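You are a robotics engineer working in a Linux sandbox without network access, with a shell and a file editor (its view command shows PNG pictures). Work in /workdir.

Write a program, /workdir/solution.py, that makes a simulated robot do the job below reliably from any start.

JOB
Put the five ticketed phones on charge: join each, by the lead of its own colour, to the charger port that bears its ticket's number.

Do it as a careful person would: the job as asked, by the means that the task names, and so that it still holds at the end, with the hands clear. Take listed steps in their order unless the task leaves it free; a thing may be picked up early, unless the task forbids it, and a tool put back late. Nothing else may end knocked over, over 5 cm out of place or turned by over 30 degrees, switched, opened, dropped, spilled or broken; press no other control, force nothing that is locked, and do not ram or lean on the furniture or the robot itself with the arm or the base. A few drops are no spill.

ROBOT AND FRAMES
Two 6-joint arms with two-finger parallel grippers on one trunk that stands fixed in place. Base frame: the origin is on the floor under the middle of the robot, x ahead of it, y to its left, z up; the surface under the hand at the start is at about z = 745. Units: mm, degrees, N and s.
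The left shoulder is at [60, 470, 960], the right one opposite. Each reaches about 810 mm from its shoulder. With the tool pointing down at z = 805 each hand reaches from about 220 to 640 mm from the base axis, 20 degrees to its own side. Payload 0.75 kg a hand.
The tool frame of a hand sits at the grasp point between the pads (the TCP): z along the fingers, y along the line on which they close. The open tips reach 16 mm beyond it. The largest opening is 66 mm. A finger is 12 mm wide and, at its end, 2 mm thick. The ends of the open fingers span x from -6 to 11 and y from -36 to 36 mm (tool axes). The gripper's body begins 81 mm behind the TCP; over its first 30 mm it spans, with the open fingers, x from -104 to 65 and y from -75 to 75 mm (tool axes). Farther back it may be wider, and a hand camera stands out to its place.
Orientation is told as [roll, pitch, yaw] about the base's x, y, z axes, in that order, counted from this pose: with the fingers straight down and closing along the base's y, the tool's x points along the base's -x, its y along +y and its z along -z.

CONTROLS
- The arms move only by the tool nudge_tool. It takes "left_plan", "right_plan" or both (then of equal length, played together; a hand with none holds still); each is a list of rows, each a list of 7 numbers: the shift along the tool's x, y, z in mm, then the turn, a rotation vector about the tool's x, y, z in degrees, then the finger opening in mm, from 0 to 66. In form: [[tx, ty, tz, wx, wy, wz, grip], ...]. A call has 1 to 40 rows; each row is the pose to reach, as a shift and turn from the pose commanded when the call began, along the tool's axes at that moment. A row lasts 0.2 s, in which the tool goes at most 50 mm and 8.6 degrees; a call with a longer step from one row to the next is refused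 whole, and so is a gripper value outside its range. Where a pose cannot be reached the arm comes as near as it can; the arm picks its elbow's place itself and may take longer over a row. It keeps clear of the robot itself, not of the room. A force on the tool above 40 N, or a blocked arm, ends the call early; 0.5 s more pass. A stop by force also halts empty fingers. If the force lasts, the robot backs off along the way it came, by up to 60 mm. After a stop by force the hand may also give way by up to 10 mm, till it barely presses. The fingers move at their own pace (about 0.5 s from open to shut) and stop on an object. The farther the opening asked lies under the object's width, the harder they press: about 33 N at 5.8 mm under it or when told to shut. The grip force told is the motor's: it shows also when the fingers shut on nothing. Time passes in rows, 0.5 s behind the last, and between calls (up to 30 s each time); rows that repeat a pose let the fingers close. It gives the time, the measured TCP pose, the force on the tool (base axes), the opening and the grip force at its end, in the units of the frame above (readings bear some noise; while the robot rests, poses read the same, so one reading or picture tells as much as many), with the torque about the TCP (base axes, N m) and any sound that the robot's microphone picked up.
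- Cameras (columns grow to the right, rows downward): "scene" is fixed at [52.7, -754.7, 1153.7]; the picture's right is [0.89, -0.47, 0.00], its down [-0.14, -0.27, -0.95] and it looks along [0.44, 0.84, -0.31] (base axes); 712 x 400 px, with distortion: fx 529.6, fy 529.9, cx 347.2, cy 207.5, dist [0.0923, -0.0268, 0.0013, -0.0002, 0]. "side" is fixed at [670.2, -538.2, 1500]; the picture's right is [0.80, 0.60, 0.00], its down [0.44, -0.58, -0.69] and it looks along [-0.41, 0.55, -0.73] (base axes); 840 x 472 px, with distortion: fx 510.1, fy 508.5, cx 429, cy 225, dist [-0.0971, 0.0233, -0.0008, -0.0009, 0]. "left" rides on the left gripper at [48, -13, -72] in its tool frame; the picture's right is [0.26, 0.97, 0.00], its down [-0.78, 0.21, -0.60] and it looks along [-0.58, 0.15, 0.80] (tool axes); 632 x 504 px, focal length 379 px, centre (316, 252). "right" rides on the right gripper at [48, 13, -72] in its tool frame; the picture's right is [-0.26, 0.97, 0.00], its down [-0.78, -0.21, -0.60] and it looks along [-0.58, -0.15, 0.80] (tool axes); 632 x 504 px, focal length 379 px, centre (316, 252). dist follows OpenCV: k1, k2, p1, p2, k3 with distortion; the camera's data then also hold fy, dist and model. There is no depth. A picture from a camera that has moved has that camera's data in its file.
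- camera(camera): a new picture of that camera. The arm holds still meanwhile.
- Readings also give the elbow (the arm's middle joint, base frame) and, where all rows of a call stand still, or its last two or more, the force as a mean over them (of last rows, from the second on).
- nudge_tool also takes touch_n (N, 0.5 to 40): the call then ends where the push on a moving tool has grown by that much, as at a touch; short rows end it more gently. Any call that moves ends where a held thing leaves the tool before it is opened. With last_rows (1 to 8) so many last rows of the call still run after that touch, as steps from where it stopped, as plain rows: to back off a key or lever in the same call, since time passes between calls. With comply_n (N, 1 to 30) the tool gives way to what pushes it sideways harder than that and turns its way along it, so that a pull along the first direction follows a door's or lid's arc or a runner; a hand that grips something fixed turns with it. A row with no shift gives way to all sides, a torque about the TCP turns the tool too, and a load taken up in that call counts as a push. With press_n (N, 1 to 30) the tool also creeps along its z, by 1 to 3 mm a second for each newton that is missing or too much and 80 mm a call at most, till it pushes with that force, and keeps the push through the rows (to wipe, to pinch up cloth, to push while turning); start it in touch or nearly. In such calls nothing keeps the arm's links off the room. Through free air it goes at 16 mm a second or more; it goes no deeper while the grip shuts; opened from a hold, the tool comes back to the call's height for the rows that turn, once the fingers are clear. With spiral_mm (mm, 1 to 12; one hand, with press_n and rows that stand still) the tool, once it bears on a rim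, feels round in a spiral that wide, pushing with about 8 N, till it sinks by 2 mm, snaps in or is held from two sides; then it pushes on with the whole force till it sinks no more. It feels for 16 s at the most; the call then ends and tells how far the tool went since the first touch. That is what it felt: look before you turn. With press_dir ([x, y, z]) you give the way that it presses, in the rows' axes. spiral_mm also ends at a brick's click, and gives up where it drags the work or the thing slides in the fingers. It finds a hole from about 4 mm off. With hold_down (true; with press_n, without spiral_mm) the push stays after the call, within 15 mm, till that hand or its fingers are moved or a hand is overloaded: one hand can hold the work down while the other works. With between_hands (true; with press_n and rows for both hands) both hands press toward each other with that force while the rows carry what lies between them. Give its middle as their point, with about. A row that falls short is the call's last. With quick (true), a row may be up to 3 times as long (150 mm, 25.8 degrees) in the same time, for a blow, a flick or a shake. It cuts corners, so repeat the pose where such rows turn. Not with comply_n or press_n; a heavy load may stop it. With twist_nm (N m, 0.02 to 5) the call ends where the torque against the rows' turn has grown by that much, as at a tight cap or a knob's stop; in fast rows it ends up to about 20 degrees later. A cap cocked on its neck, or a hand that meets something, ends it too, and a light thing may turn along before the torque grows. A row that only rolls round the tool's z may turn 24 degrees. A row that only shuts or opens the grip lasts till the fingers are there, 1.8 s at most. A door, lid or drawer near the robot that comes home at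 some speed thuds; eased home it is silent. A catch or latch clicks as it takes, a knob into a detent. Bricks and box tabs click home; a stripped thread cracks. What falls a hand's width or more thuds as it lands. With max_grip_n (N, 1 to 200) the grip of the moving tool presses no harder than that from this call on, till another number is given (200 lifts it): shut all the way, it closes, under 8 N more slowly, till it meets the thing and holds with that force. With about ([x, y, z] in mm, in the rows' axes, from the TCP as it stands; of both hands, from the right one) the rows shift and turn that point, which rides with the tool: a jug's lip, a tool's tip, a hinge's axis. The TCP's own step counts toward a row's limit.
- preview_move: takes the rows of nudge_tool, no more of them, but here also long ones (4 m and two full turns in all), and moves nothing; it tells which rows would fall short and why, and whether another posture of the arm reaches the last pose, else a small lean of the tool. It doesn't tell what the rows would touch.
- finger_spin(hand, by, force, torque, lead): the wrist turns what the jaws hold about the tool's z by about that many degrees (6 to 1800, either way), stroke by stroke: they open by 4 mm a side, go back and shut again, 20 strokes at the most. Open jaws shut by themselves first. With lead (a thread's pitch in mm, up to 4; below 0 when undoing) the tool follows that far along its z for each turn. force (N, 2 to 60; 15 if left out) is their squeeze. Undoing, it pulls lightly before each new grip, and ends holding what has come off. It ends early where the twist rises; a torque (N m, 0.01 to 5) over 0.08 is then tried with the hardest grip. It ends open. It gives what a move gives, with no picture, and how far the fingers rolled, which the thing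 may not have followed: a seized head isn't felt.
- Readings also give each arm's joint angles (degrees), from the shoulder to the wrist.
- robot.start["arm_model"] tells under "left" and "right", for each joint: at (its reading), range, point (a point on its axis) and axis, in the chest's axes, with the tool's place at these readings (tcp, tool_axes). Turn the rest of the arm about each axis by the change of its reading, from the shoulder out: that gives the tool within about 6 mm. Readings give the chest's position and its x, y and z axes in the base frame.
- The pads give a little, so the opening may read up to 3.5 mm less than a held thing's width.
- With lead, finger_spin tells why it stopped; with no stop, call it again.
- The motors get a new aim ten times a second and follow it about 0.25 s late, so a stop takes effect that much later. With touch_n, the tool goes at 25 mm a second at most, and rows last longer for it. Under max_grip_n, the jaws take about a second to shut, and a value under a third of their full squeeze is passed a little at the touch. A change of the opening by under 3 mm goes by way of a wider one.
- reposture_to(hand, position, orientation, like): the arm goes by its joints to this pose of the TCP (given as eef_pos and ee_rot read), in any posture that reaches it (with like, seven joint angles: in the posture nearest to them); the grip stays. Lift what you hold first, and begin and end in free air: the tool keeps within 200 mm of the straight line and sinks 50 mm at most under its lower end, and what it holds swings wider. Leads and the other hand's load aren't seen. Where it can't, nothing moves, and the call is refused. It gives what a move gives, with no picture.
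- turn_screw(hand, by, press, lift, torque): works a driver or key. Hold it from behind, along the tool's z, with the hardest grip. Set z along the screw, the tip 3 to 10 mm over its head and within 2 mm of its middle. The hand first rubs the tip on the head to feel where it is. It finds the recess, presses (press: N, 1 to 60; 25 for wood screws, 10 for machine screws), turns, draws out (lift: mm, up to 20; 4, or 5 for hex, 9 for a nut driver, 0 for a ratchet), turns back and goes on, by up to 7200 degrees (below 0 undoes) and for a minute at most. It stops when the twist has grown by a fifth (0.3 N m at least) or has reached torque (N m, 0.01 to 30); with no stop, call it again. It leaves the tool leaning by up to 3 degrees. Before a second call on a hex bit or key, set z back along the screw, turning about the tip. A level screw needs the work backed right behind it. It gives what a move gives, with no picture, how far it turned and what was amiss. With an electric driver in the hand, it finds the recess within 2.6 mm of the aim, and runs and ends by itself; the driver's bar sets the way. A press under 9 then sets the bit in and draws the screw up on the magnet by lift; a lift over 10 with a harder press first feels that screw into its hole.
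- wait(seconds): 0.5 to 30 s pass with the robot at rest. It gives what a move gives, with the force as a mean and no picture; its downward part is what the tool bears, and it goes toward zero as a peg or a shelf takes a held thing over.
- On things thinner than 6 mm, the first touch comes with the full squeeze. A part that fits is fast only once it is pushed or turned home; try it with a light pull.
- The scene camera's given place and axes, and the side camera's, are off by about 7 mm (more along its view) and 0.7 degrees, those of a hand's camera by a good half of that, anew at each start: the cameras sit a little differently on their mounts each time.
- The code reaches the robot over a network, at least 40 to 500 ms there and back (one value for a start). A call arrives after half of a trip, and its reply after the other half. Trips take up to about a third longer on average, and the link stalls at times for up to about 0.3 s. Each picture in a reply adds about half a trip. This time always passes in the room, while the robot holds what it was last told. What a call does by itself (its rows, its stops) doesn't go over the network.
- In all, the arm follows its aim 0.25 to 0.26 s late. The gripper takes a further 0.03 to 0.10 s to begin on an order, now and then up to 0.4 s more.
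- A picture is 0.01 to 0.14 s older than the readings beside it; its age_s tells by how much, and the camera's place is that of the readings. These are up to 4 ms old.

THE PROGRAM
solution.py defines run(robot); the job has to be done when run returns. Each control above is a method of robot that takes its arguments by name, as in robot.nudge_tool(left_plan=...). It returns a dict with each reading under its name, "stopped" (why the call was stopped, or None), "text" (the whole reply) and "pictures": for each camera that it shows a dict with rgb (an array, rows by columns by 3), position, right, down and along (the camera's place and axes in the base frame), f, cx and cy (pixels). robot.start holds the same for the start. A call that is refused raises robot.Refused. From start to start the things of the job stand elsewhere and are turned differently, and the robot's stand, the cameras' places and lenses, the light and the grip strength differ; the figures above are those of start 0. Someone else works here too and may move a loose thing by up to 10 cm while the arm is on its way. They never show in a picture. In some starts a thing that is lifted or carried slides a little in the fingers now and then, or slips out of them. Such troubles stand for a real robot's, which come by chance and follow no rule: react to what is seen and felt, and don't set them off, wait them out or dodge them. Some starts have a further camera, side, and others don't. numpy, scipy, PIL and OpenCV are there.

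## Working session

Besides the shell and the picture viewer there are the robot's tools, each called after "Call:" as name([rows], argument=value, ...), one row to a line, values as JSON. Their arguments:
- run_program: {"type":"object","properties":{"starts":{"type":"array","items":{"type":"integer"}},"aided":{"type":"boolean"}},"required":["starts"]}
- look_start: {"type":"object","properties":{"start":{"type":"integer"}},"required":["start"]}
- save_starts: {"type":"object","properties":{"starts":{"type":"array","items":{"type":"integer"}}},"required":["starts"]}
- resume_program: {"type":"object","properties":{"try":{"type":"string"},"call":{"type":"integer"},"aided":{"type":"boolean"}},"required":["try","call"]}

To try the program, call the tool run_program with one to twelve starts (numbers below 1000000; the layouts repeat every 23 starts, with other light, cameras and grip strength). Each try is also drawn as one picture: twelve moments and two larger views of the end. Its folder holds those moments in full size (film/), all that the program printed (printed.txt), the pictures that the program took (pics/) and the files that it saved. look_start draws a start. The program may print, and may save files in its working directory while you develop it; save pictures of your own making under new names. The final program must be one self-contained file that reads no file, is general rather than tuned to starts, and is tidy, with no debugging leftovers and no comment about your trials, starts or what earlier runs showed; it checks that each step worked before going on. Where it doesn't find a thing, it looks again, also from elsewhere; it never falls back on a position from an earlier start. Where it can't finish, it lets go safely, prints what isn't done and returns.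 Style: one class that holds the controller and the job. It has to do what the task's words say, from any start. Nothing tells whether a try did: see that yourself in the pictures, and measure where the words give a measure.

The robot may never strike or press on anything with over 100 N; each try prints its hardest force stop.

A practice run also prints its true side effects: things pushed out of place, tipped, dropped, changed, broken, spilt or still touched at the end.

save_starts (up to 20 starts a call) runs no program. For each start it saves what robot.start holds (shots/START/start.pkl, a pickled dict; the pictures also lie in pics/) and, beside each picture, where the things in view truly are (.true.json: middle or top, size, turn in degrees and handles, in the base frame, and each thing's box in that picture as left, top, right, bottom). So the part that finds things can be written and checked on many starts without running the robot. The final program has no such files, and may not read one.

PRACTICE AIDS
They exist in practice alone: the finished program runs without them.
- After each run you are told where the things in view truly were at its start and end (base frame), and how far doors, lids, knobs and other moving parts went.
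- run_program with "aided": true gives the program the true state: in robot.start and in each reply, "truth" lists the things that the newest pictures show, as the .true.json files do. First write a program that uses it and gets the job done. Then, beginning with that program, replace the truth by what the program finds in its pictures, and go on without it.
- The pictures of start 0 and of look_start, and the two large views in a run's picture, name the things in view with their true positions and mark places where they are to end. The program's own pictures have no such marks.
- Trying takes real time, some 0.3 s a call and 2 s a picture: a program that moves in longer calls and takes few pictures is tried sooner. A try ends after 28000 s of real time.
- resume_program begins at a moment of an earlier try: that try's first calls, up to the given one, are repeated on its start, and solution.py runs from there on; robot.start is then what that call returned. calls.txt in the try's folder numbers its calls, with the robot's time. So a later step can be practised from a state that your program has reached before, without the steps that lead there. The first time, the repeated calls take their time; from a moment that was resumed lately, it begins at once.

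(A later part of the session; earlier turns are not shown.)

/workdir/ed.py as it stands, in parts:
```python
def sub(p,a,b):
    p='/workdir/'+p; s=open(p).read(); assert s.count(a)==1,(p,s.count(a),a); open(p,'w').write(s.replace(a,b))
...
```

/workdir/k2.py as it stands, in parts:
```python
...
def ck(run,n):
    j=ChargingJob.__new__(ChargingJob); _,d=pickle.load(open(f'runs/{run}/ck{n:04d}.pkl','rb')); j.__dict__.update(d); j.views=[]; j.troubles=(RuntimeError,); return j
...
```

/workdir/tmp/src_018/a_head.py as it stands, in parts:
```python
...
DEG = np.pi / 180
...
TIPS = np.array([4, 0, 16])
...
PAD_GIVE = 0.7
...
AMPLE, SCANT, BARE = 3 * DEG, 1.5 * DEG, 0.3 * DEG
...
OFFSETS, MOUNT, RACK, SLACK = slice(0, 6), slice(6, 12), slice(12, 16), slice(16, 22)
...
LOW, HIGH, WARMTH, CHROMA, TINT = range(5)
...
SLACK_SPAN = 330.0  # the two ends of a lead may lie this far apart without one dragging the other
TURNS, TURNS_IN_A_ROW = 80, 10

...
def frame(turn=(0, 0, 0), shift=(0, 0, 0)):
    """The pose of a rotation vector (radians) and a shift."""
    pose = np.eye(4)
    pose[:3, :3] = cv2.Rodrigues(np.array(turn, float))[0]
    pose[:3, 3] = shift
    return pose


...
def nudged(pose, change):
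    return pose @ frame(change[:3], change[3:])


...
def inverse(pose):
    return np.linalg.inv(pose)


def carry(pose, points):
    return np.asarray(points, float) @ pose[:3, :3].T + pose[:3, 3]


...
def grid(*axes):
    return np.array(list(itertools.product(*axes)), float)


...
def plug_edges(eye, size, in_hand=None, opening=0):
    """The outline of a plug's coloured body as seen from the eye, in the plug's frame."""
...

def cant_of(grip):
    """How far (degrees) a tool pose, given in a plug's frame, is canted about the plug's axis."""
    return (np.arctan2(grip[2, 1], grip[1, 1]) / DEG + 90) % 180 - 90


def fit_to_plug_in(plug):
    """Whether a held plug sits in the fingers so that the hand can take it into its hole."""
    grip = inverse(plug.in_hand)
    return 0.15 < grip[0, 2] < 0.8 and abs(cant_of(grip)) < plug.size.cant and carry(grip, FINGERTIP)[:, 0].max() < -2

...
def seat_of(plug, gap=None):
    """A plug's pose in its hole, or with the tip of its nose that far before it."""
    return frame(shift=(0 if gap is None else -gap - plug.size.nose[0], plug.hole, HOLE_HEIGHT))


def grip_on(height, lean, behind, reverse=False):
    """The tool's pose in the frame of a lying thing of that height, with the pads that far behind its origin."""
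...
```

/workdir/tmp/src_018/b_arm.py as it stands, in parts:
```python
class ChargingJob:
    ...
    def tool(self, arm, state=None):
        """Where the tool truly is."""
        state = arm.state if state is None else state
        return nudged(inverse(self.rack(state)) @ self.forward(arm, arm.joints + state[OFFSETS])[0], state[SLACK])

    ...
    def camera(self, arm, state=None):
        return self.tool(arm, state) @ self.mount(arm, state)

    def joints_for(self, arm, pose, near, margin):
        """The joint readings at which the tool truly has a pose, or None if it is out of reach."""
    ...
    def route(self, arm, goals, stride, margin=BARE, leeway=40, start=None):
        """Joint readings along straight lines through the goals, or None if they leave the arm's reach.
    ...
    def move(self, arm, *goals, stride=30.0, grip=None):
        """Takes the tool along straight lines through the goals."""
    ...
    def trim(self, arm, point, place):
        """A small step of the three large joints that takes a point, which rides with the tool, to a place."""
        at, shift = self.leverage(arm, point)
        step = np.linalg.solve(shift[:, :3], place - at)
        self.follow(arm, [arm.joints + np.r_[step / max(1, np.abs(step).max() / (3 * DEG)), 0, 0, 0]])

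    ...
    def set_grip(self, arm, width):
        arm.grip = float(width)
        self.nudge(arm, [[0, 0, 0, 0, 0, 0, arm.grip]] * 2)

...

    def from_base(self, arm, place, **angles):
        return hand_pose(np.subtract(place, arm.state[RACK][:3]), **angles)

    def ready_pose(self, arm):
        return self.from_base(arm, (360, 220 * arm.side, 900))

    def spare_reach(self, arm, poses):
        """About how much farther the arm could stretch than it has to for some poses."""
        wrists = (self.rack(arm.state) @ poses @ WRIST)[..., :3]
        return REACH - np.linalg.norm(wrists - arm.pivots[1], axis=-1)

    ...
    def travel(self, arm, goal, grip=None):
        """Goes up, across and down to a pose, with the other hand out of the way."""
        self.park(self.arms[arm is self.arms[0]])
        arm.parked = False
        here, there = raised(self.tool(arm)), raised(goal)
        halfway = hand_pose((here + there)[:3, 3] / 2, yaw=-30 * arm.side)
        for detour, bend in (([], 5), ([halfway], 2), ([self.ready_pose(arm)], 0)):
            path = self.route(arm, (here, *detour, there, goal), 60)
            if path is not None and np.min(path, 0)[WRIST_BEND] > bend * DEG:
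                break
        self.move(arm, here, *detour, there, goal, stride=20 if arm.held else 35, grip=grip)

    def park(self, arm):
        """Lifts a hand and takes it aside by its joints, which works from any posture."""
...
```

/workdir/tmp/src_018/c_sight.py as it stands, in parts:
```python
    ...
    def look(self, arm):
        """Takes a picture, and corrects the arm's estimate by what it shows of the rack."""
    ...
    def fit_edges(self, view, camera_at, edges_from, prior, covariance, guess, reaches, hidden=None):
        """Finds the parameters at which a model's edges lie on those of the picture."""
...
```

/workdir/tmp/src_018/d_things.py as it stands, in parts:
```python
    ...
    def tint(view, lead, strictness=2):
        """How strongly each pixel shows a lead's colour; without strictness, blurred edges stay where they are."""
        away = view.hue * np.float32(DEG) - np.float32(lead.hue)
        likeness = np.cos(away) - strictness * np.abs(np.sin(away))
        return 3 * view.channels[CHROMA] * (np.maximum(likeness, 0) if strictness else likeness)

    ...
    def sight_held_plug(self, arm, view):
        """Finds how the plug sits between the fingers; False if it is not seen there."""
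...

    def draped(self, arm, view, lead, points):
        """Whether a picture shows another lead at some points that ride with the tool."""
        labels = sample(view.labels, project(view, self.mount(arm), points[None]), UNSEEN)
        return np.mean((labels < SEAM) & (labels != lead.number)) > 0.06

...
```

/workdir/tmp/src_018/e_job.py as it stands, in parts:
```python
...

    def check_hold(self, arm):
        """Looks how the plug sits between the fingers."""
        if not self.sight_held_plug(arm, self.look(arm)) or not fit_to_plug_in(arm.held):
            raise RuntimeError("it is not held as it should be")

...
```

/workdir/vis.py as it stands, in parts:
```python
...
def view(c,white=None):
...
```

```bash
cd /workdir && cat dev.py xa.py mk.sh off.py ed.py; cat h8.py; cat g0.py; cat m2.py; cat k2.py
```

```text
import pickle, os, time, traceback
np.set_printoptions(suppress=True, linewidth=200, precision=1)
COL = ['purple', 'green', 'blue', 'yellow', 'red']
def say(*a): print(*a, file=open('notes.txt', 'a'))
def fmt(T): return '%s %s' % (T[:3, 3].round(1), Rotation.from_matrix(T[:3, :3] * [-1, 1, -1]).as_euler('xyz', degrees=True).round(1))
def fmp(T): return 'None' if T is None else '%s %s' % (T[:3, 3].round(1), Rotation.from_matrix(T[:3, :3]).as_euler('xyz', degrees=True).round(1))
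def nm(p): return '%s %s' % (p.kind, COL[p.lead.number])
class Spy:
    def __init__(s, robot): s.r = robot; s.start = robot.start; s.n = 0; s.truth = {}; s.last = robot.start; s.Refused = robot.Refused; s.c = None; s.tn = {}
    def __getattr__(s, name):
        f = getattr(s.r, name)
        def call(**k):
            rep = f(**k); s.n += 1
            for t in rep.get('truth', []):
                s.truth[t['name']] = t; s.tn[t['name']] = s.n
                if 'phone' in t['name'] and s.c is None: s.c = round((t['centre'][1] - BAYS[COL.index(t['name'].split()[0])] - 5) / 50) * 50 + 5
            if name != 'camera':
                s.last = rep
                if rep.get('stopped'): say('    STOPPED', s.n, rep['stopped'])
                if 'heard' in rep['text']: say('    heard', s.n, [l for l in rep['text'].split('\n') if 'heard' in l])
            return rep
        return call
class Dev(ChargingJob):
    def save(s, tag):
        d = {k: v for k, v in s.__dict__.items() if k not in ('robot', 'views', 'troubles')}
        pickle.dump((s.robot.n, d), open('ck%04d.pkl' % s.robot.n, 'wb')); say('CK', s.robot.n, 't%.0f' % s.robot.last['time'], tag)
    def follow(s, arm, path):
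        q0 = arm.joints
        try: super().follow(arm, path)
        finally: say('  #%d %s t%.0f' % (s.robot.n, arm.name[0], s.robot.last['time']), fmt(s.tool(arm)), 'want', ((path[-1] - q0)[:3] / DEG * 100).round().astype(int), 'miss', ((arm.joints - path[-1]) / DEG * 100).round().astype(int), 'F', arm.force, 'w', arm.width, 'j5 %.0f' % (arm.joints[4] / DEG), s.robot.last['stopped'] or '')
    def trim(s, arm, point, place):
        super().trim(arm, point, place); say('     trim to', np.array(place), 'off', carry(s.tool(arm), point) - place)
    def sight_rack(s, arm, view):
        a = s.tool(arm); view.n = s.robot.n
        pickle.dump((s.robot.n, s.arms.index(arm) if False else int(arm is s.arms[1]), {k: v for k, v in s.__dict__.items() if k not in ('robot', 'table', 'views', 'troubles')}, {k: t for k, t in s.robot.truth.items() if s.robot.tn[k] == s.robot.n}, s.robot.c), open('looks.pkl', 'ab'))
        n = super().sight_rack(arm, view); d = twist(inverse(a) @ s.tool(arm))
        say('  #%d look %s' % (s.robot.n, arm.name[0]), n, (d[:3] / DEG).round(1), d[3:].round(1)); return n
    def survey(s):
        super().survey()
        for p in s.plugs: say('SURVEY', nm(p), p.hole, fmp(p.pose), true_plug(s, p, 99))
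    def take_turn(s, plug):
        super().take_turn(plug); say('TRIED', nm(plug), plug.seated, 't%.0f' % s.robot.last['time'])
    def advance(s, plug, *a):
        s.save('ADVANCE ' + nm(plug))
        if s.robot.last['time'] > s.limit: raise TimeoutError
        try: return super().advance(plug, *a)
        except Exception as e: say('SETBACK', nm(plug), repr(e)); raise
    def find(s, plug):
        super().find(plug); say(' found', nm(plug), fmp(plug.pose), true_plug(s, plug))
    def spot_plug(s, plug):
        t = time.process_time(); f = super().spot_plug(plug)
        say('   fit', nm(plug), f and '%s q %.2f (%.2f %.2f) m %.2f looks %d' % (fmp(f.pose), f.quality, f.score, f.share, f.merit, f.close_looks), 'cpu %.1f' % (time.process_time() - t))
        return f
    def approach(s, arm, plug, grip):
        g = super().approach(arm, plug, grip); say('   approach', fmp(plug.pose), true_plug(s, plug), 'goal', fmt(g)); return g
    def settle(s, arm, goal, tolerance):
        r = super().settle(arm, goal, tolerance); say('   settled %.1f above' % r); return r
    def sight_seat(s, view, plug):
        r = super().sight_seat(view, plug); say('   seat', nm(plug), r, true_plug(s, plug)); return r
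    def draped(s, *a):
        r = super().draped(*a)
        if r: say('   DRAPED')
        return r
    def recover(s, arm):
        say('   recover', arm.name); super().recover(arm)
    def working_order(s):
        o = super().working_order(); say('ORDER', [nm(p) for p in o]); return o
    def plan_leg(s, plug):
        t = time.process_time(); l = super().plan_leg(plug); say(' leg', l.arm.name, 'direct' if l.direct else 'relay', 'cost %.1f grip %.1f' % (l.cost, l.grip.cost), fmt(l.grip.pose), l.grip.opening, 'body' if l.grip.on_body else 'CABLE', 'cpu %.1f' % (time.process_time() - t)); return l
    def free_spot(s, *a):
        t = time.process_time(); p = super().free_spot(*a); say(' spot', fmp(p), 'cpu %.1f' % (time.process_time() - t)); return p
    def set_grip(s, arm, width):
        super().set_grip(arm, width); say(' grip', width, '->', arm.width, s.robot.last[arm.name + '_grip_force'], 'F', arm.force)
    def sight_held_plug(s, arm, view):
        ok = super().sight_held_plug(arm, view); p = arm.held
        say(' held', ok, fmt(inverse(p.in_hand)), ok and round(p.fit.share, 2), fmp(s.tool(arm) @ p.in_hand), true_plug(s, p)); return ok
    def send(s, arm, commands):
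        try: super().send(arm, commands)
        finally:
            if s.feeding: p = arm.held; say('      #%d tip' % s.robot.n, carry(s.tool(arm), nose_tip(p)) - (0, p.hole, 40), 'F', arm.force, 'M', (arm.torque * 1000).round(), 'e', ((arm.command - arm.joints - s.softness(arm, arm.joints)[0]) / DEG).round(1), 'w', arm.width)
    feeding = False; limit = 1e9
    def feed(s, arm, mouth):
        p = arm.held; a = carry(s.tool(arm), nose_tip(p)) - (0, p.hole, 40); s.feeding = True; n = s.robot.n
        try: d = super().feed(arm, mouth)
        finally: s.feeding = False
        say(' FEED', arm.name, nm(p), mouth - (p.hole, 40), 'from', a, 'to', carry(s.tool(arm), nose_tip(p)) - (0, p.hole, 40), 'SNAP' if s.snapped else 'no', d, 'calls', s.robot.n - n)
        if s.peek:
            keep = p.in_hand, arm.state, arm.covariance; s.sight_held_plug(arm, s.look(arm)); p.in_hand, arm.state, arm.covariance = keep
        return d
    peek = False
    def inspect(s):
        s.save('INSPECT'); super().inspect(); say('INSPECTED', [nm(p) for p in s.plugs if not p.seated])
def resume(robot, path):
    j = Dev.__new__(Dev); n, d = pickle.load(open(path, 'rb')); j.__dict__.update(d); j.robot = Spy(robot); j.robot.n = n; j.views = []; j.troubles = (RuntimeError, robot.Refused)
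    for arm in j.arms:
        if arm.name + '_eef_pos' in robot.start:
            q = arm.joints; j.take_readings(arm, robot.start); arm.command = arm.command + arm.joints - q
    return j
def true_plug(j, plug, age=0):
    name = nm(plug) + ' plug'; t = j.robot.truth.get(name)
    if not t or j.robot.tn[name] < j.robot.n - age: return ''
    a = (t['yaw'] + 90) * DEG; d = (plug.size.body[0] - plug.size.nose[0]) / 2
    return 'TRUE %s yaw %s tilt %s' % ((np.array(t['centre']) - (525, j.robot.c or 0, 745) + (d * np.cos(a), d * np.sin(a), 0)).round(1), t['yaw'] + 90, '%s z%s' % (t.get('tilt'), np.array(t.get('foot_top_z', [0, 0])) - 745))
def run(robot):
    Dev.limit = 2200
    try: Dev(Spy(robot)).work()
    except TimeoutError: say('TIMEOUT')
    except Exception: say(traceback.format_exc()); raise
    say('END')
#!/bin/bash
cd /workdir && cat src/[a-y]_*.py dev.py "$1" > solution.py && python -m py_compile solution.py
import pickle,json,glob,cv2,numpy as np,time,sys
np.set_printoptions(suppress=True,linewidth=190,precision=2)
exec(''.join(open(f).read() for f in sorted(glob.glob('/workdir/src/[a-y]_*.py'))))
def getpic(path):
    c=json.load(open(path[:-4]+'.json')); c['rgb']=cv2.imread(path)[:,:,::-1]; return c
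class Fake:
    def __init__(s,st): s.start=pickle.load(open(f'/workdir/shots/{st}/start.pkl','rb'))
    def camera(s,camera): return {'pictures':{camera:getpic(s.path)}}
def replay(job,arm,path):
    job.robot.path=path; v=job.look(arm); v.path=path; return v
from tools import montage,zoom
def dots(im,v,cam,P,col,s=1,r=1):
    for u in project(v,cam,np.array(P,float)):
        if np.abs(u).max()<3000: cv2.circle(im,tuple(int(round(x)) for x in (u+.5)*s-.5),r,col,-1)
    return im
def raw(v,s=1): return cv2.resize(cv2.imread(v.path),None,fx=s,fy=s,interpolation=cv2.INTER_CUBIC)
PAL=np.array([(0,0,0),(200,200,200),(40,80,120),(255,0,255),(0,100,0)],np.uint8)
def looks(run):
    f=open(f'/workdir/runs/{run}/looks.pkl','rb'); L=[]
    while True:
        try: L.append(pickle.load(f))
        except EOFError: break
    P=sorted(p for p in glob.glob(f'/workdir/runs/{run}/pics/*.png') if not p.split('/')[-1].startswith('000_') and ('left' in p or 'right' in p))
    P.sort(key=lambda p:int(p.split('/')[-1].split('_')[0]))
    P=P[-len(L):] if len(P)>len(L) else P
    return {l[0]:(l,p) for l,p in zip(L,P)}
HUE=[-92,128,-138,45,1]
COL = ['purple', 'green', 'blue', 'yellow', 'red']
def nm(p): return '%s %s' % (p.kind, COL[p.lead.number])
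def again(entry, chart=False, rack=True):
    import copy
    (n,a,d,truth,c),p=entry; job=ChargingJob.__new__(ChargingJob); job.__dict__.update(copy.deepcopy(d)); job.table=np.full(MAP_SHAPE,UNSEEN,np.uint8); job.views=[]; job.troubles=(RuntimeError,)
    arm=job.arms[a]; v=job.new_view(arm,getpic(p)); v.path=p; v.rack_points=job.sight_rack(arm,v) if rack else 0; v.camera=job.camera(arm); v.truth=truth; v.c=c; v.n=n
    if chart: job.chart(v)
    return job,arm,v
def truepos(v,plug):
    t=v.truth.get(nm(plug)+' plug')
    if not t: return None
    a=(t['yaw']+90)*DEG; d=(plug.size.body[0]-plug.size.nose[0])/2; up=(t.get('tilt',90)-90)*DEG
    return np.array(t['centre'])-(525,v.c,745)+d*np.array([np.cos(a)*np.cos(up),np.sin(a)*np.cos(up),np.sin(up)]), t['yaw']+90, t.get('tilt',90)-90
MP=np.array([(200,50,150),(0,200,0),(255,80,0),(0,220,255),(0,0,255),(255,255,255),(180,180,180),(0,0,0)],np.uint8)
def fmp(T): return 'None' if T is None else '%s %s' % (T[:3, 3].round(1), Rotation.from_matrix(T[:3, :3]).as_euler('xyz', degrees=True).round(1))
def outline(im,v,pose,size,s,col=(0,255,255)):
    cam=inverse(pose)@v.camera; e=plug_edges(cam[:3,3],size)
    o=unit(np.cross(e.tangent,e.point-cam[:3,3])); o*=-np.sign((o*e.higher).sum(1,keepdims=True)); P=e.point+o*e.radius[:,None]
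    dots(im,v,cam,P[e.shown],col,s); dots(im,v,cam,P[~e.shown],(0,0,255),s); return im
def crop(im,v,P,s,n=400):
    u=project(v,v.camera,np.array([P],float))[0]*s; return cv2.getRectSubPix(im,(n,n),(float(u[0]),float(u[1])))
def sub(p,a,b):
    p='/workdir/'+p; s=open(p).read(); assert s.count(a)==1,(p,s.count(a),a); open(p,'w').write(s.replace(a,b))
A,B,C,D,E='src/a_head.py','src/b_arm.py','src/c_sight.py','src/d_things.py','src/e_job.py'
from off import *
import copy
for run in sys.argv[1:]:
    L=looks(run); ns=sorted(L); 
    first=[n for n in ns if not L[n][0][2]['plugs']]
    nxt=[n for n in ns if L[n][0][2]['plugs']][0]
    job=None; views=[]; truth={}
    for n in first:
        job,arm,v=again(L[n]); views.append(v); truth.update(v.truth)
    views=[v for v in views if v.rack_points]
    print(run,len(views),job.read_tickets(views),[round(float(l.strength),2) for l in job.leads])
    t0=time.process_time()
    for v in views: job.chart(v)
    print('chart',time.process_time()-t0)
    v.truth=truth
    for p in job.plugs:
        t0=time.process_time(); f=job.spot_plug(p)
        if f and f.merit>.55: p.pose,p.seen=f.pose,True
        T=truepos(v,p)
        print('  ',nm(p),f and (fmp(f.pose),round(f.quality,2)),T and (T[0].round(1),round(T[1])),'%.1fs'%(time.process_time()-t0), '' if f and T and np.linalg.norm((f.pose[:3,3]-T[0])[:2])<6 else 'BAD')
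    for plug in job.plugs: plug.side = 1 if plug.pose[1, 3] > plug.partner.pose[1, 3] else -1
    print([nm(p) for p in job.working_order()])
    job.views=job.views
    for p in job.plugs:
        t0=time.process_time()
        try:
            l=job.plan_leg(p); s='%s %s cost %.1f grip %.1f %s %s'%(l.arm.name,'direct' if l.direct else 'relay',l.cost,l.grip.cost,l.grip.on_body,l.grip.pose[:3,3])
            t1=time.process_time()
            if not l.direct:
                p.in_hand=inverse(l.grip.pose); lp=laying_pose(p,24)
                s+=' spot '+fmp(job.free_spot(l.arm,p,lp))+' lay '+str(lp[:3,3])+' %.1fs'%(time.process_time()-t1)
        except RuntimeError as e: s=repr(e); t1=time.process_time()
        print('  ',nm(p),s,'%.1fs'%(t1-t0))
import sys,glob,cv2,numpy as np,pickle,os
def picmap(run):
    c=f'tmp/pm_{run}.pkl'
    if os.path.exists(c): return pickle.load(open(c,'rb'))
    import off
    m={n:e[1] for n,e in off.looks(run).items()}; pickle.dump(m,open(c,'wb')); return m
def sheet(run,ns,cols=4,w=420,out='tmp/m.png'):
    ims=[]; M=picmap(run)
    for n in ns:
        p=M[n]
        im=cv2.imread(p); im=cv2.resize(im,(w,int(w*im.shape[0]/im.shape[1])),interpolation=cv2.INTER_AREA); cv2.putText(im,f'{n}{p.split("_")[-1][0]}',(5,20),0,0.7,(0,255,255),2); ims.append(im)
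    while len(ims)%cols: ims.append(0*ims[0])
    cv2.imwrite(out,np.vstack([np.hstack(ims[i:i+cols]) for i in range(0,len(ims),cols)]))
if __name__=='__main__':
    run=sys.argv[1]; ns=[]
    if os.path.exists('tmp/m.png'): os.remove('tmp/m.png')
    for a in sys.argv[2:]:
        if '-' in a: lo,hi=map(int,a.split('-')); ns+=[n for n in picmap(run) if lo<=n<=hi]
        else: ns.append(int(a))
    cols=2 if len(ns)<=4 else 3 if len(ns)<=9 else 4
    sheet(run,ns,cols,{2:560,3:440,4:360}[cols]); print(ns)
# the looks just before each "found" of a plug
import re,sys,g0
run,name=sys.argv[1:3]; lo,hi=(map(int,sys.argv[3].split('-')) if len(sys.argv)>3 else (0,1e9)); ns=[]; last=None
for l in open(f'runs/{run}/notes.txt'):
    m=re.match(r'  #(\d+) look',l)
    if m: last=int(m[1])
    if l.startswith(' found '+name) and lo<=last<=hi: ns.append(last); print(last,l[7:150].strip())
ns=ns[:12]; cols=2 if len(ns)<=4 else 3
g0.sheet(run,ns,cols,{2:560,3:440}[cols])
from off import *
def ck(run,n):
    j=ChargingJob.__new__(ChargingJob); _,d=pickle.load(open(f'runs/{run}/ck{n:04d}.pkl','rb')); j.__dict__.update(d); j.views=[]; j.troubles=(RuntimeError,); return j
if __name__=='__main__':
    j=ck('017_start11',188); a=j.arms[0]
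    print(a.joints/DEG,a.limits/DEG,j.spare_reach(a,j.tool(a)),j.spare_reach(a,raised(j.tool(a))),j.tool(a))
    for e in (0,5,10,15,20,25,30):
        q=a.joints.copy(); q[2]=e*DEG; q0=a.joints; a.joints=q; print(e,j.spare_reach(a,j.tool(a))); a.joints=q0
    for e in range(30,181,10):
        q=a.joints.copy(); q[2]=e*DEG; q0=a.joints; a.joints=q; print(e,j.spare_reach(a,j.tool(a))); a.joints=q0
```

```bash
cd /workdir && ls runs/018_start22/film | head -20; ls runs | tail -30; python - <<'E'
import cv2
a=cv2.imread('start0/pics/000_side.png'); b=cv2.imread('start0/pics/000_scene.png')
print(a.shape,b.shape)
E
```

```text
00_0s.png
01_80s.png
02_138s.png
03_226s.png
04_358s.png
05_553s.png
06_760s.png
07_992s.png
08_1227s.png
09_1518s.png
10_1868s.png
11_2211s.png
016_start10
016_start2
016_start3
016_start4
016_start7
016_start9
017_start0
017_start1
017_start10
017_start11
017_start2
017_start3
017_start4
017_start5
017_start6
017_start7
017_start8
017_start9
018_start11
018_start12
018_start13
018_start14
018_start15
018_start16
018_start17
018_start18
018_start19
018_start20
018_start21
018_start22
(472, 840, 3) (400, 712, 3)
```

View /workdir/runs/018_start22/film.png

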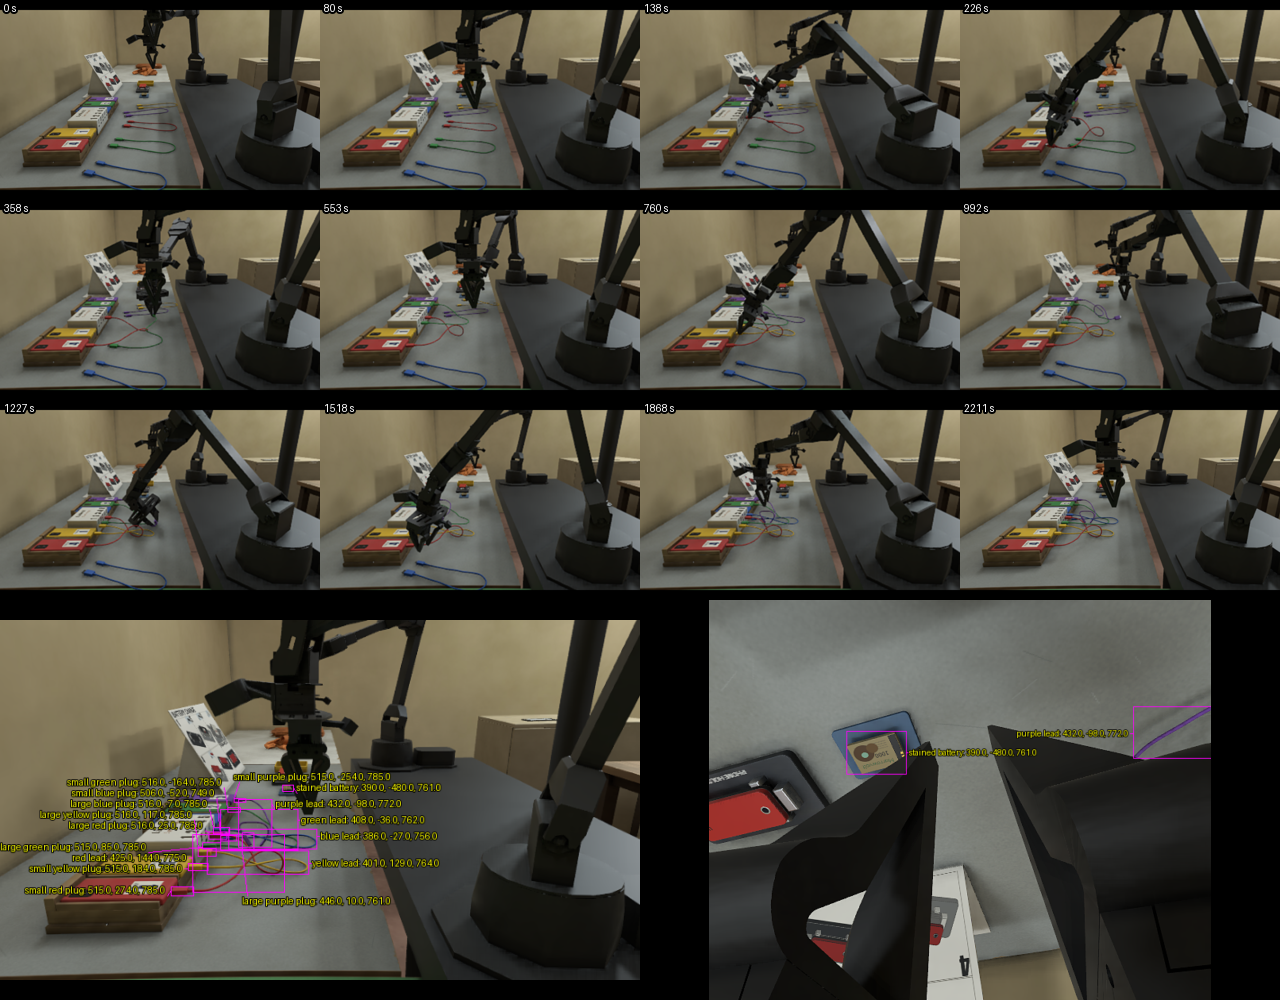

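```bash
cd /workdir && python - <<'E'
import cv2,numpy as np
ims=[]
for f,(x,y) in (('11_2211s',(300,150)),('08_1227s',(300,190)),('03_226s',(190,210))):
    a=cv2.imread(f'runs/018_start22/film/{f}.png'); print(a.shape)
    c=cv2.getRectSubPix(a,(220,260),(x*a.shape[1]/640,y*a.shape[1]/640)); c=(255*(c/255.)**0.5).astype(np.uint8)
    ims.append(cv2.resize(c,None,fx=2.2,fy=2.2,interpolation=cv2.INTER_CUBIC))
cv2.imwrite('tmp/m.png',np.hstack(ims))
E
```

```text
(400, 640, 3)
(400, 640, 3)
(400, 640, 3)
```

View /workdir/tmp/m.png

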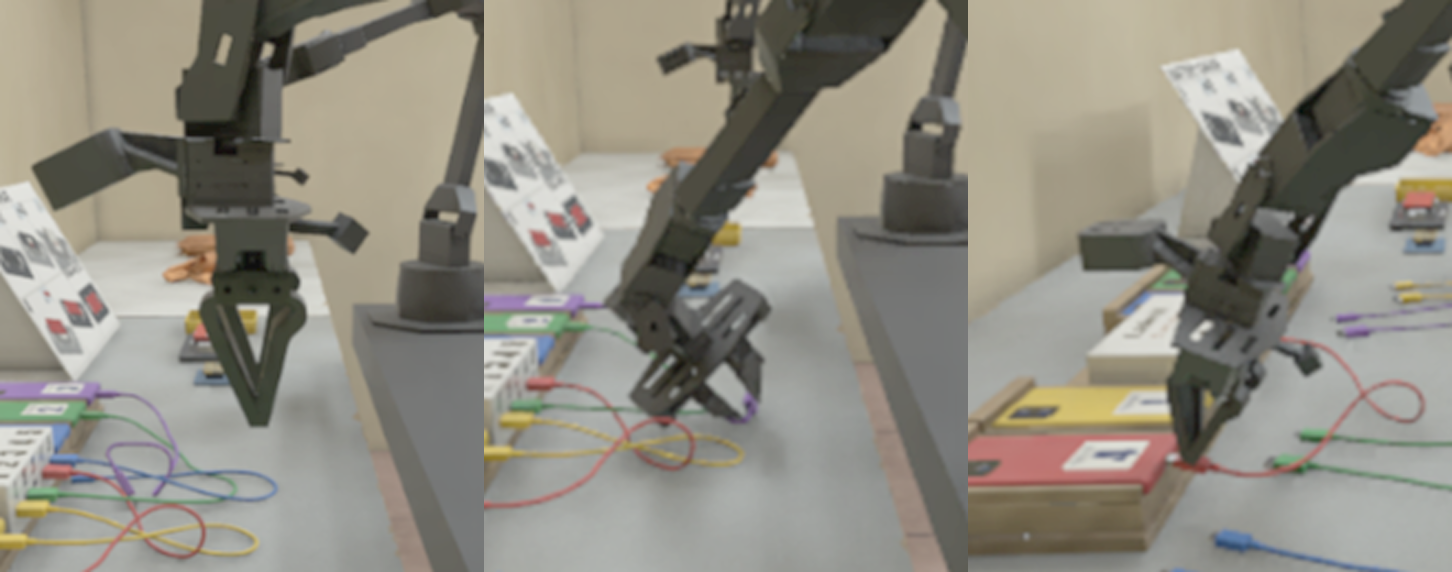

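```bash
cd /workdir && cat > p1.py <<'E'
from k2 import *
j=ck('018_start22',sorted(int(f[-8:-4]) for f in glob.glob('runs/018_start22/ck*.pkl'))[1])
L,R=j.arms
print(L.state[RACK],L.limits/DEG)
for rho,gl,tl in ((90,0,-25),(90,-18,-25),(180,0,-25),(180,-25,-25)):
  print('rho',rho,'giver lean',gl,'taker lean',tl)
  for x,y,z in ((330,0,860),(380,0,860),(380,80,860),(380,-80,860),(420,0,860),(380,0,900),(430,0,900)):
    P=frame(shift=np.subtract((x,y,z),R.state[RACK][:3]))@frame((rho/2*DEG,0,0))
    tk=P@grip_on(8,tl,17); gv=P@frame((-rho*DEG,0,0))@grip_on(12,gl,2)
    s=''
    for a,T in ((L,gv),(R,tk)):
        rd=j.ready_pose(a); path=j.route(a,[T@frame(shift=(0,0,-50)),T],40,AMPLE,0,(rd,j.joints_for(a,rd,a.rest,0)))
        s+=' | %s %s'%(a.name[0],None if path is None else '%s min bend %.0f spare %.0f'%((path[-1]/DEG).round().astype(int),np.min(path,0)[4]/DEG,j.spare_reach(a,T)))
    print((x,y,z),s, gv[:3,2].round(2),tk[:3,2].round(2))
E
python p1.py
```

```text
[531.81  57.5  741.83   0.  ] [[-175. -104.   25. -175. -105. -175.]
 [ 175.   70.  178.  175.  126.  175.]]
rho 90 giver lean 0 taker lean -25
(330, 0, 860)  | l [ 48  28 101  69  33  -1] min bend 33 spare 161 | r None [ 0.   -0.71 -0.71] [ 0.42  0.64 -0.64]
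(380, 0, 860)  | l [43 33 92 63 39  3] min bend 39 spare 126 | r [ 57  24 110  -4  -4  68] min bend -4 spare 192 [ 0.   -0.71 -0.71] [ 0.42  0.64 -0.64]
(380, 80, 860)  | l [ 35  25 106  69  41 -11] min bend 41 spare 178 | r [ 63  34  91 -43   6 110] min bend 6 spare 124 [ 0.   -0.71 -0.71] [ 0.42  0.64 -0.64]
(380, -80, 860)  | l [50 43 72 52 40 20] min bend 40 spare 68 | r [ 49  16 125 148  12 -89] min bend 8 spare 255 [ 0.   -0.71 -0.71] [ 0.42  0.64 -0.64]
(420, 0, 860)  | l [40 37 83 58 43  6] min bend 43 spare 97 | r [ 52  27 104 107   4 -45] min bend 4 spare 169 [ 0.   -0.71 -0.71] [ 0.42  0.64 -0.64]
(380, 0, 900)  | l [43 29 90 56 42 11] min bend 42 spare 121 | r [ 57  19 108   3   2  62] min bend 2 spare 186 [ 0.   -0.71 -0.71] [ 0.42  0.64 -0.64]
(430, 0, 900)  | l [39 35 78 53 48 13] min bend 48 spare 84 | r [ 51  24 101  37   7  24] min bend 7 spare 157 [ 0.   -0.71 -0.71] [ 0.42  0.64 -0.64]
rho 90 giver lean -18 taker lean -25
(330, 0, 860)  | l [ 56  23 110 107   9 -34] min bend 9 spare 196 | r None [ 0.31 -0.67 -0.67] [ 0.42  0.64 -0.64]
(380, 0, 860)  | l [ 50  27 103  81  14 -12] min bend 14 spare 167 | r [ 57  24 110  -4  -4  68] min bend -4 spare 192 [ 0.31 -0.67 -0.67] [ 0.42  0.64 -0.64]
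(380, 80, 860)  | l [ 42  19 117 102  19 -40] min bend 19 spare 225 | r [ 63  34  91 -43   6 110] min bend 6 spare 124 [ 0.31 -0.67 -0.67] [ 0.42  0.64 -0.64]
(380, -80, 860)  | l [56 37 84 34 15 39] min bend 15 spare 103 | r [ 49  16 125 148  12 -89] min bend 8 spare 255 [ 0.31 -0.67 -0.67] [ 0.42  0.64 -0.64]
(420, 0, 860)  | l [46 31 96 69 18 -2] min bend 18 spare 141 | r [ 52  27 104 107   4 -45] min bend 4 spare 169 [ 0.31 -0.67 -0.67] [ 0.42  0.64 -0.64]
(380, 0, 900)  | l [ 50  23 101  55  16  15] min bend 16 spare 161 | r [ 57  19 108   3   2  62] min bend 2 spare 186 [ 0.31 -0.67 -0.67] [ 0.42  0.64 -0.64]
(430, 0, 900)  | l [45 28 92 51 22 16] min bend 22 spare 129 | r [ 51  24 101  37   7  24] min bend 7 spare 157 [ 0.31 -0.67 -0.67] [ 0.42  0.64 -0.64]
rho 180 giver lean 0 taker lean -25
(330, 0, 860)  | l [ 42  45 110 133  76 -68] min bend 41 spare 194 | r [ 59  40 125 171  75 -89] min bend 22 spare 255 [ 0. -1. -0.] [ 0.42  0.91 -0.  ]
(380, 0, 860)  | l [ 37  48 100 127  74 -62] min bend 44 spare 157 | r [ 52  42 118 164  71 -86] min bend 24 spare 227 [ 0. -1. -0.] [ 0.42  0.91 -0.  ]
(380, 80, 860)  | l [ 28  44 111 119  82 -66] min bend 45 spare 200 | r [ 59  47 103 170  60 -87] min bend 21 spare 164 [ 0. -1. -0.] [ 0.42  0.91 -0.  ]
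(380, -80, 860)  | l [ 45  54  85 131  65 -57] min bend 41 spare 105 | r [ 42  39 131 154  80 -87] min bend 27 spare 282 [ 0. -1. -0.] [ 0.42  0.91 -0.  ]
(420, 0, 860)  | l [ 34  51  91 122  73 -56] min bend 45 spare 126 | r [ 47  44 112 158  67 -83] min bend 25 spare 201 [ 0. -1. -0.] [ 0.42  0.91 -0.  ]
(380, 0, 900)  | l [ 37  42 102 126  72 -58] min bend 45 spare 165 | r [ 52  35 120 163  66 -85] min bend 25 spare 236 [ 0. -1. -0.] [ 0.42  0.91 -0.  ]
(430, 0, 900)  | l [ 33  47  91 120  71 -51] min bend 47 spare 125 | r [ 46  38 113 156  62 -80] min bend 27 spare 203 [ 0. -1. -0.] [ 0.42  0.91 -0.  ]
rho 180 giver lean -25 taker lean -25
(330, 0, 860)  | l None | r [ 59  40 125 171  75 -89] min bend 22 spare 255 [ 0.42 -0.91 -0.  ] [ 0.42  0.91 -0.  ]
(380, 0, 860)  | l [ 48  44 114 166  71 -81] min bend 27 spare 210 | r [ 52  42 118 164  71 -86] min bend 24 spare 227 [ 0.42 -0.91 -0.  ] [ 0.42  0.91 -0.  ]
(380, 80, 860)  | l [ 38  40 126 156  81 -81] min bend 30 spare 263 | r [ 59  47 103 170  60 -87] min bend 21 spare 164 [ 0.42 -0.91 -0.  ] [ 0.42  0.91 -0.  ]
(380, -80, 860)  | l None | r [ 42  39 131 154  80 -87] min bend 27 spare 282 [ 0.42 -0.91 -0.  ] [ 0.42  0.91 -0.  ]
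(420, 0, 860)  | l [ 44  46 107 160  68 -77] min bend 29 spare 183 | r [ 47  44 112 158  67 -83] min bend 25 spare 201 [ 0.42 -0.91 -0.  ] [ 0.42  0.91 -0.  ]
(380, 0, 900)  | l [ 48  37 116 165  67 -79] min bend 28 spare 219 | r [ 52  35 120 163  66 -85] min bend 25 spare 236 [ 0.42 -0.91 -0.  ] [ 0.42  0.91 -0.  ]
(430, 0, 900)  | l [ 43  40 107 158  63 -74] min bend 30 spare 185 | r [ 46  38 113 156  62 -80] min bend 27 spare 203 [ 0.42 -0.91 -0.  ] [ 0.42  0.91 -0.  ]
```

```bash
cd /workdir && cat > p1.py <<'E'
from k2 import *
j=ck('018_start22',sorted(int(f[-8:-4]) for f in glob.glob('runs/018_start22/ck*.pkl'))[1])
L,R=j.arms
for rho,gl,tl in ((90,0,-25),(180,0,-25)):
  print('rho',rho,'giver lean',gl,'taker lean',tl)
  for x,y,z in ((380,0,870),):
   for roll in ((0,15,30,45) if rho==90 else (60,75,90)):
    for pitch in (0,15):
     for yaw in (-30,0,30):
      P=frame(shift=np.subtract((x,y,z),R.state[RACK][:3]))@frame((0,0,yaw*DEG))@frame((0,pitch*DEG,0))@frame((roll*DEG,0,0))
      tk=P@grip_on(8,tl,17); gv=P@frame((-rho*DEG,0,0))@grip_on(12,gl,2)
      s=''
      for a,T in ((L,gv),(R,tk)):
        rd=j.ready_pose(a); path=j.route(a,[T@frame(shift=(0,0,-50)),T],40,AMPLE,0,(rd,j.joints_for(a,rd,a.rest,0)))
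        s+=' | %s %s'%(a.name[0],None if path is None else '%s min bend %.0f spare %.0f'%((path[-1]/DEG).round().astype(int),np.min(path,0)[4]/DEG,j.spare_reach(a,T)))
      print((x,y,z),roll,pitch,yaw,s)
E
python p1.py
```

```text
rho 90 giver lean 0 taker lean -25
(380, 0, 870) 0 0 -30  | l [ 33  60  69  95  90 -37] min bend 59 spare 58 | r [ 67  51  45 -26  87  97] min bend 63 spare 8
(380, 0, 870) 0 0 0  | l [ 37  47 101 126  74 -61] min bend 44 spare 160 | r [ 66  38  70 -27  63  74] min bend 61 spare 60
(380, 0, 870) 0 0 30  | l None | r [ 62  30  84 -19  46  40] min bend 46 spare 99
(380, 0, 870) 0 15 -30  | l [ 33  60  69  95  90 -22] min bend 62 spare 58 | r [ 61  50  45 -11  86  90] min bend 65 spare 7
(380, 0, 870) 0 15 0  | l [ 37  47 101 127  74 -46] min bend 48 spare 159 | r [ 60  42  58 -10  75  61] min bend 64 spare 31
(380, 0, 870) 0 15 30  | l None | r [58 38 65 -6 68 28] min bend 63 spare 48
(380, 0, 870) 15 0 -30  | l [ 33  53  71  83  81 -30] min bend 60 spare 65 | r [ 67  39  70 -31  63 111] min bend 58 spare 59
(380, 0, 870) 15 0 0  | l [ 38  39 102 115  57 -50] min bend 44 spare 164 | r [ 63  29  86 -25  42  79] min bend 42 spare 107
(380, 0, 870) 15 0 30  | l [ 51  33 115 172  47 -81] min bend 20 spare 217 | r [56 26 92  2 33 25] min bend 33 spare 125
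(380, 0, 870) 15 15 -30  | l [ 33  56  66  81  85 -13] min bend 64 spare 50 | r [ 61  37  70 -14  61  99] min bend 61 spare 58
(380, 0, 870) 15 15 0  | l [ 37  40  99 110  60 -32] min bend 50 spare 152 | r [58 33 76 -3 54 62] min bend 54 spare 76
(380, 0, 870) 15 15 30  | l [ 49  33 115 164  48 -62] min bend 27 spare 214 | r [53 34 75  9 57 22] min bend 57 spare 73
(380, 0, 870) 30 0 -30  | l [ 36  47  71  69  74 -20] min bend 62 spare 64 | r [ 68  31  87 -45  44 130] min bend 44 spare 110
(380, 0, 870) 30 0 0  | l [ 40  33  99  94  44 -29] min bend 43 spare 151 | r [ 60  24  99 -24  20  84] min bend 20 spare 152
(380, 0, 870) 30 0 30  | l [ 52  27 111 163  22 -72] min bend 15 spare 197 | r [50 25 98 37 27 -5] min bend 27 spare 147
(380, 0, 870) 30 15 -30  | l [35 53 60 65 83 -2] min bend 65 spare 37 | r [ 62  29  87 -22  39 114] min bend 39 spare 109
(380, 0, 870) 30 15 0  | l [ 38  37  93  87  52 -10] min bend 52 spare 131 | r [55 27 91  9 34 56] min bend 34 spare 122
(380, 0, 870) 30 15 30  | l [ 48  28 110 138  28 -38] min bend 25 spare 193 | r [48 31 83 28 49 11] min bend 49 spare 98
(380, 0, 870) 45 0 -30  | l [39 44 68 52 70 -7] min bend 64 spare 56 | r [ 69  28 100 -75  32 166] min bend 28 spare 154
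(380, 0, 870) 45 0 0  | l [43 32 91 61 39  5] min bend 39 spare 125 | r [ 57  23 110  -6  -3  70] min bend -3 spare 191
(380, 0, 870) 45 0 30  | l [ 52  26 101  38  11  54] min bend 11 spare 160 | r [ 45  27 102  73  32 -37] min bend 32 spare 163
(380, 0, 870) 45 15 -30  | l [39 54 51 50 86  9] min bend 66 spare 19 | r [ 63  25 100 -51  21 149] min bend 21 spare 155
(380, 0, 870) 45 15 0  | l [40 37 83 60 54 16] min bend 54 spare 97 | r [ 52  24 103  44  17  27] min bend 17 spare 165
(380, 0, 870) 45 15 30  | l [ 47  28 100  71  23  28] min bend 23 spare 155 | r [44 30 91 52 45 -6] min bend 45 spare 122
rho 180 giver lean 0 taker lean -25
(380, 0, 870) 60 0 -30  | l None | r None
(380, 0, 870) 60 0 0  | l None | r [ 54  25 117 162  26 -93] min bend 12 spare 220
(380, 0, 870) 60 0 30  | l None | r [ 41  31 105  95  45 -54] min bend 40 spare 173
(380, 0, 870) 60 15 -30  | l None | r None
(380, 0, 870) 60 15 0  | l [ 43  64  92 150 102 -55] min bend 45 spare 128 | r [ 51  24 112 122  20 -46] min bend 19 spare 201
(380, 0, 870) 60 15 30  | l None | r [ 40  32  97  76  48 -24] min bend 48 spare 143
(380, 0, 870) 75 0 -30  | l None | r None
(380, 0, 870) 75 0 0  | l [ 38  56  96 134  89 -66] min bend 44 spare 140 | r [ 52  31 120 162  48 -90] min bend 19 spare 234
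(380, 0, 870) 75 0 30  | l None | r [ 38  38 105 108  59 -62] min bend 43 spare 174
(380, 0, 870) 75 15 -30  | l [ 34  66  69 109  97 -28] min bend 60 spare 60 | r [ 67  30 114  41 -41  72] min bend -44 spare 210
(380, 0, 870) 75 15 0  | l [ 39  55  99 139  89 -53] min bend 46 spare 151 | r [ 50  28 118 150  39 -67] min bend 24 spare 225
(380, 0, 870) 75 15 30  | l None | r [ 38  36 101  96  56 -38] min bend 49 spare 159
(380, 0, 870) 90 0 -30  | l [ 33  60  69  95  90 -37] min bend 59 spare 58 | r [ 70  42 113  35 -69  74] min bend -75 spare 204
(380, 0, 870) 90 0 0  | l [ 37  47 101 126  74 -61] min bend 44 spare 160 | r [ 52  40 119 164  69 -86] min bend 24 spare 229
(380, 0, 870) 90 0 30  | l None | r [ 37  46 103 116  74 -64] min bend 44 spare 167
(380, 0, 870) 90 15 -30  | l [ 33  60  69  95  90 -22] min bend 62 spare 58 | r None
(380, 0, 870) 90 15 0  | l [ 37  47 101 127  74 -46] min bend 48 spare 159 | r [ 51  35 120 161  60 -70] min bend 27 spare 233
(380, 0, 870) 90 15 30  | l None | r [ 37  42 104 111  68 -46] min bend 48 spare 168
```

```bash
cd /workdir && cp -r src tmp/src_pre_pass && python - <<'E'
from ed import *
sub(D,'''    def draped(self, arm, view, lead, points):''','''    def sight_offered_plug(self, view, giver, expected):
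        """Finds the plug that the other hand holds out, near a pose at which it is expected; or None."""
        plug, middle = giver.held, frame(shift=(-12, 0, 0))
        view.channels[TINT], fits = self.tint(view, plug.lead), []
        sideways = (expected[:3, :3].T @ view.camera[:3, :2]).T

        def placed(change):
            return nudged(expected @ middle, change) @ inverse(middle)

        for shift in sorted(grid(range(-15, 16, 5), range(-15, 16, 5)), key=np.linalg.norm):
            fits.append(self.fit_edges(view, lambda change: inverse(placed(change)) @ view.camera,
                                       lambda eye: plug_edges(eye, plug.size, plug.in_hand, giver.width + PAD_GIVE),
                                       np.zeros(6), np.diag([3 * DEG] * 3 + [5] * 3) ** 2, np.r_[0, 0, 0, shift @ sideways],
                                       (12, 8, 5, 3, 2), view.covered))
            if fits[-1].share > 0.8 and fits[-1].agreeing > 20:
                break
        best = max(fits, key=lambda fit: fit.share * fit.agreeing)
        self.offer = best
        return placed(best.value) if best.share > 0.55 and best.agreeing > 15 else None

    def draped(self, arm, view, lead, points):''')
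sub(E,'''    def check_hold(self, arm):''','''    def meeting(self, plug, giver, given, taken):
        """The pose in the air at which two hands reach their grips on a plug with ease, or None."""
        anchor = (seat_of(plug.partner) if plug.partner.seated else plug.partner.pose)[1, 3]
        x, y, z = np.subtract(MEETING, giver.state[RACK][:3])
        best, most = None, 12
        for slack, yaw, roll in itertools.product((170, 220), (0, 20), range(20, 100, 15)):
            place = frame((0, 0, yaw * DEG * giver.side), (x, np.clip(y, anchor - slack, anchor + slack), z))
            pose = place @ frame((roll * DEG * giver.side, 0, 0))
            ease = self.ease(giver, pose @ given)
            ease = min(ease, self.ease(self.other(giver), pose @ taken)) if ease > most else 0
            if ease > most:
                best, most = pose, ease
            if most > 22:
                break
        return best

    def hand_over(self, giver, grip, width):
        """Passes the held plug to the other hand, which takes it across that width, with a grip in the plug's frame."""
        plug, taker = giver.held, self.other(giver)
        flips = [frame((turn, 0, 0)) @ grip for turn in (0, np.pi)]
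        grip = max(flips, key=lambda grip: carry(inverse(plug.in_hand @ grip), (0, 0, -100)) @ (0, giver.side, 1))
        upright = frame((roll_of(grip) * DEG, 0, 0))
        pose = self.meeting(plug, giver, inverse(plug.in_hand @ upright), inverse(upright) @ grip)
        if pose is None:
            raise RuntimeError("the hands cannot meet")
        self.travel(giver, pose @ inverse(plug.in_hand @ upright))
        if not self.sight_held_plug(giver, self.look(giver)):
            raise RuntimeError("it is not held as it should be")
        pose, taker.parked = self.tool(giver) @ plug.in_hand, False
        for back in (55, 28):
            self.move(taker, pose @ grip @ frame(shift=(0, 0, -back)), grip=width + 24)
            pose = self.sight_offered_plug(self.look(taker), giver, pose)
            if pose is None:
                raise RuntimeError("the other hand does not see it")
        self.move(taker, pose @ grip, stride=6)
        for _ in range(4):
            if np.abs(carry(self.tool(taker), TIPS) - carry(pose @ grip, TIPS)).max() > 1:
                self.trim(taker, TIPS, carry(pose @ grip, TIPS))
        self.set_grip(taker, 0)
        if abs(taker.width + PAD_GIVE - width) > 1.5:
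            raise RuntimeError("the other hand did not get hold of it")
        self.set_grip(giver, giver.width + 12)
        giver.held, taker.held, plug.in_hand = None, plug, inverse(grip)
        self.move(giver, self.tool(giver) @ frame(shift=(0, 0, -45)), stride=10)
        self.park(giver)
        return taker

    def check_hold(self, arm):''')
sub(B,'''    def from_base(self, arm, place, **angles):''','''    def other(self, arm):
        return self.arms[arm is self.arms[0]]

    def from_base(self, arm, place, **angles):''')
sub(B,'self.park(self.arms[arm is self.arms[0]])','self.park(self.other(arm))')
sub(A,'TURNS, TURNS_IN_A_ROW','MEETING = (380, 0, 880)  # where, in the base frame, a plug goes from hand to hand\nTURNS, TURNS_IN_A_ROW')
sub(A,'''def cant_of(grip):
    """How far (degrees) a tool pose, given in a plug's frame, is canted about the plug's axis."""
    return (np.arctan2(grip[2, 1], grip[1, 1]) / DEG + 90) % 180 - 90
''','''def cant_of(grip):
    """How far (degrees) a tool pose, given in a plug's frame, is canted about the plug's axis."""
    return (np.arctan2(grip[2, 1], grip[1, 1]) / DEG + 90) % 180 - 90


def roll_of(grip):
    """From which side (degrees about the plug's axis, from above) a tool pose, given in a plug's frame, comes."""
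    return np.arctan2(grip[1, 2], -grip[2, 2]) / DEG
''')
E
cat > p2.py <<'E'
from k2 import *
# sign check of flips
for side in (1,-1):
  for cant in (0,90,-90,80,-80,30,-30):
    given=frame((cant*DEG,0,0))@grip_on(8,0,2); ih=inverse(given)
    for g0 in (grip_on(8,-25,17), frame((90*DEG,0,0))@grip_on(12,-25,17)):
        flips=[frame((t,0,0))@g0 for t in (0,np.pi)]
        g=max(flips,key=lambda g: carry(inverse(ih@g),(0,0,-100))@(0,side,1))
        print(side,cant,'roll given %.0f taken %.0f rel %.0f'%(roll_of(given),roll_of(g),(roll_of(g)-roll_of(given))%360), carry(inverse(ih@g),(0,0,-100)).round())
E
python p2.py
```

```text
1 0 roll given 0 taken 180 rel 180 [ 36.   0. 128.]
1 0 roll given 0 taken 90 rel 90 [-13. 114.  22.]
1 90 roll given 90 taken 180 rel 90 [-13. 114.  24.]
1 90 roll given 90 taken -90 rel 180 [ 36.   0. 126.]
1 -90 roll given -90 taken 0 rel 90 [-13. 114.  24.]
1 -90 roll given -90 taken 90 rel 180 [ 36.   0. 126.]
1 80 roll given 80 taken 180 rel 100 [ -4. 113.  42.]
1 80 roll given 80 taken -90 rel 190 [ 35. -20. 124.]
1 -80 roll given -80 taken 0 rel 80 [-21. 113.   6.]
1 -80 roll given -80 taken 90 rel 170 [ 35.  20. 124.]
1 30 roll given 30 taken 180 rel 150 [ 29.  57. 114.]
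1 30 roll given 30 taken 90 rel 60 [-37.  99. -30.]
1 -30 roll given -30 taken 180 rel 210 [ 29. -57. 114.]
1 -30 roll given -30 taken 90 rel 120 [12. 99. 74.]
-1 0 roll given 0 taken 180 rel 180 [ 36.   0. 128.]
-1 0 roll given 0 taken -90 rel 270 [ -13. -114.   22.]
-1 90 roll given 90 taken 0 rel 270 [ -13. -114.   24.]
-1 90 roll given 90 taken -90 rel 180 [ 36.   0. 126.]
-1 -90 roll given -90 taken 180 rel 270 [ -13. -114.   24.]
-1 -90 roll given -90 taken 90 rel 180 [ 36.   0. 126.]
-1 80 roll given 80 taken 0 rel 280 [ -21. -113.    6.]
-1 80 roll given 80 taken -90 rel 190 [ 35. -20. 124.]
-1 -80 roll given -80 taken 180 rel 260 [  -4. -113.   42.]
-1 -80 roll given -80 taken 90 rel 170 [ 35.  20. 124.]
-1 30 roll given 30 taken 180 rel 150 [ 29.  57. 114.]
-1 30 roll given 30 taken -90 rel 240 [ 12. -99.  74.]
-1 -30 roll given -30 taken 180 rel 210 [ 29. -57. 114.]
-1 -30 roll given -30 taken -90 rel 300 [-37. -99. -30.]
```

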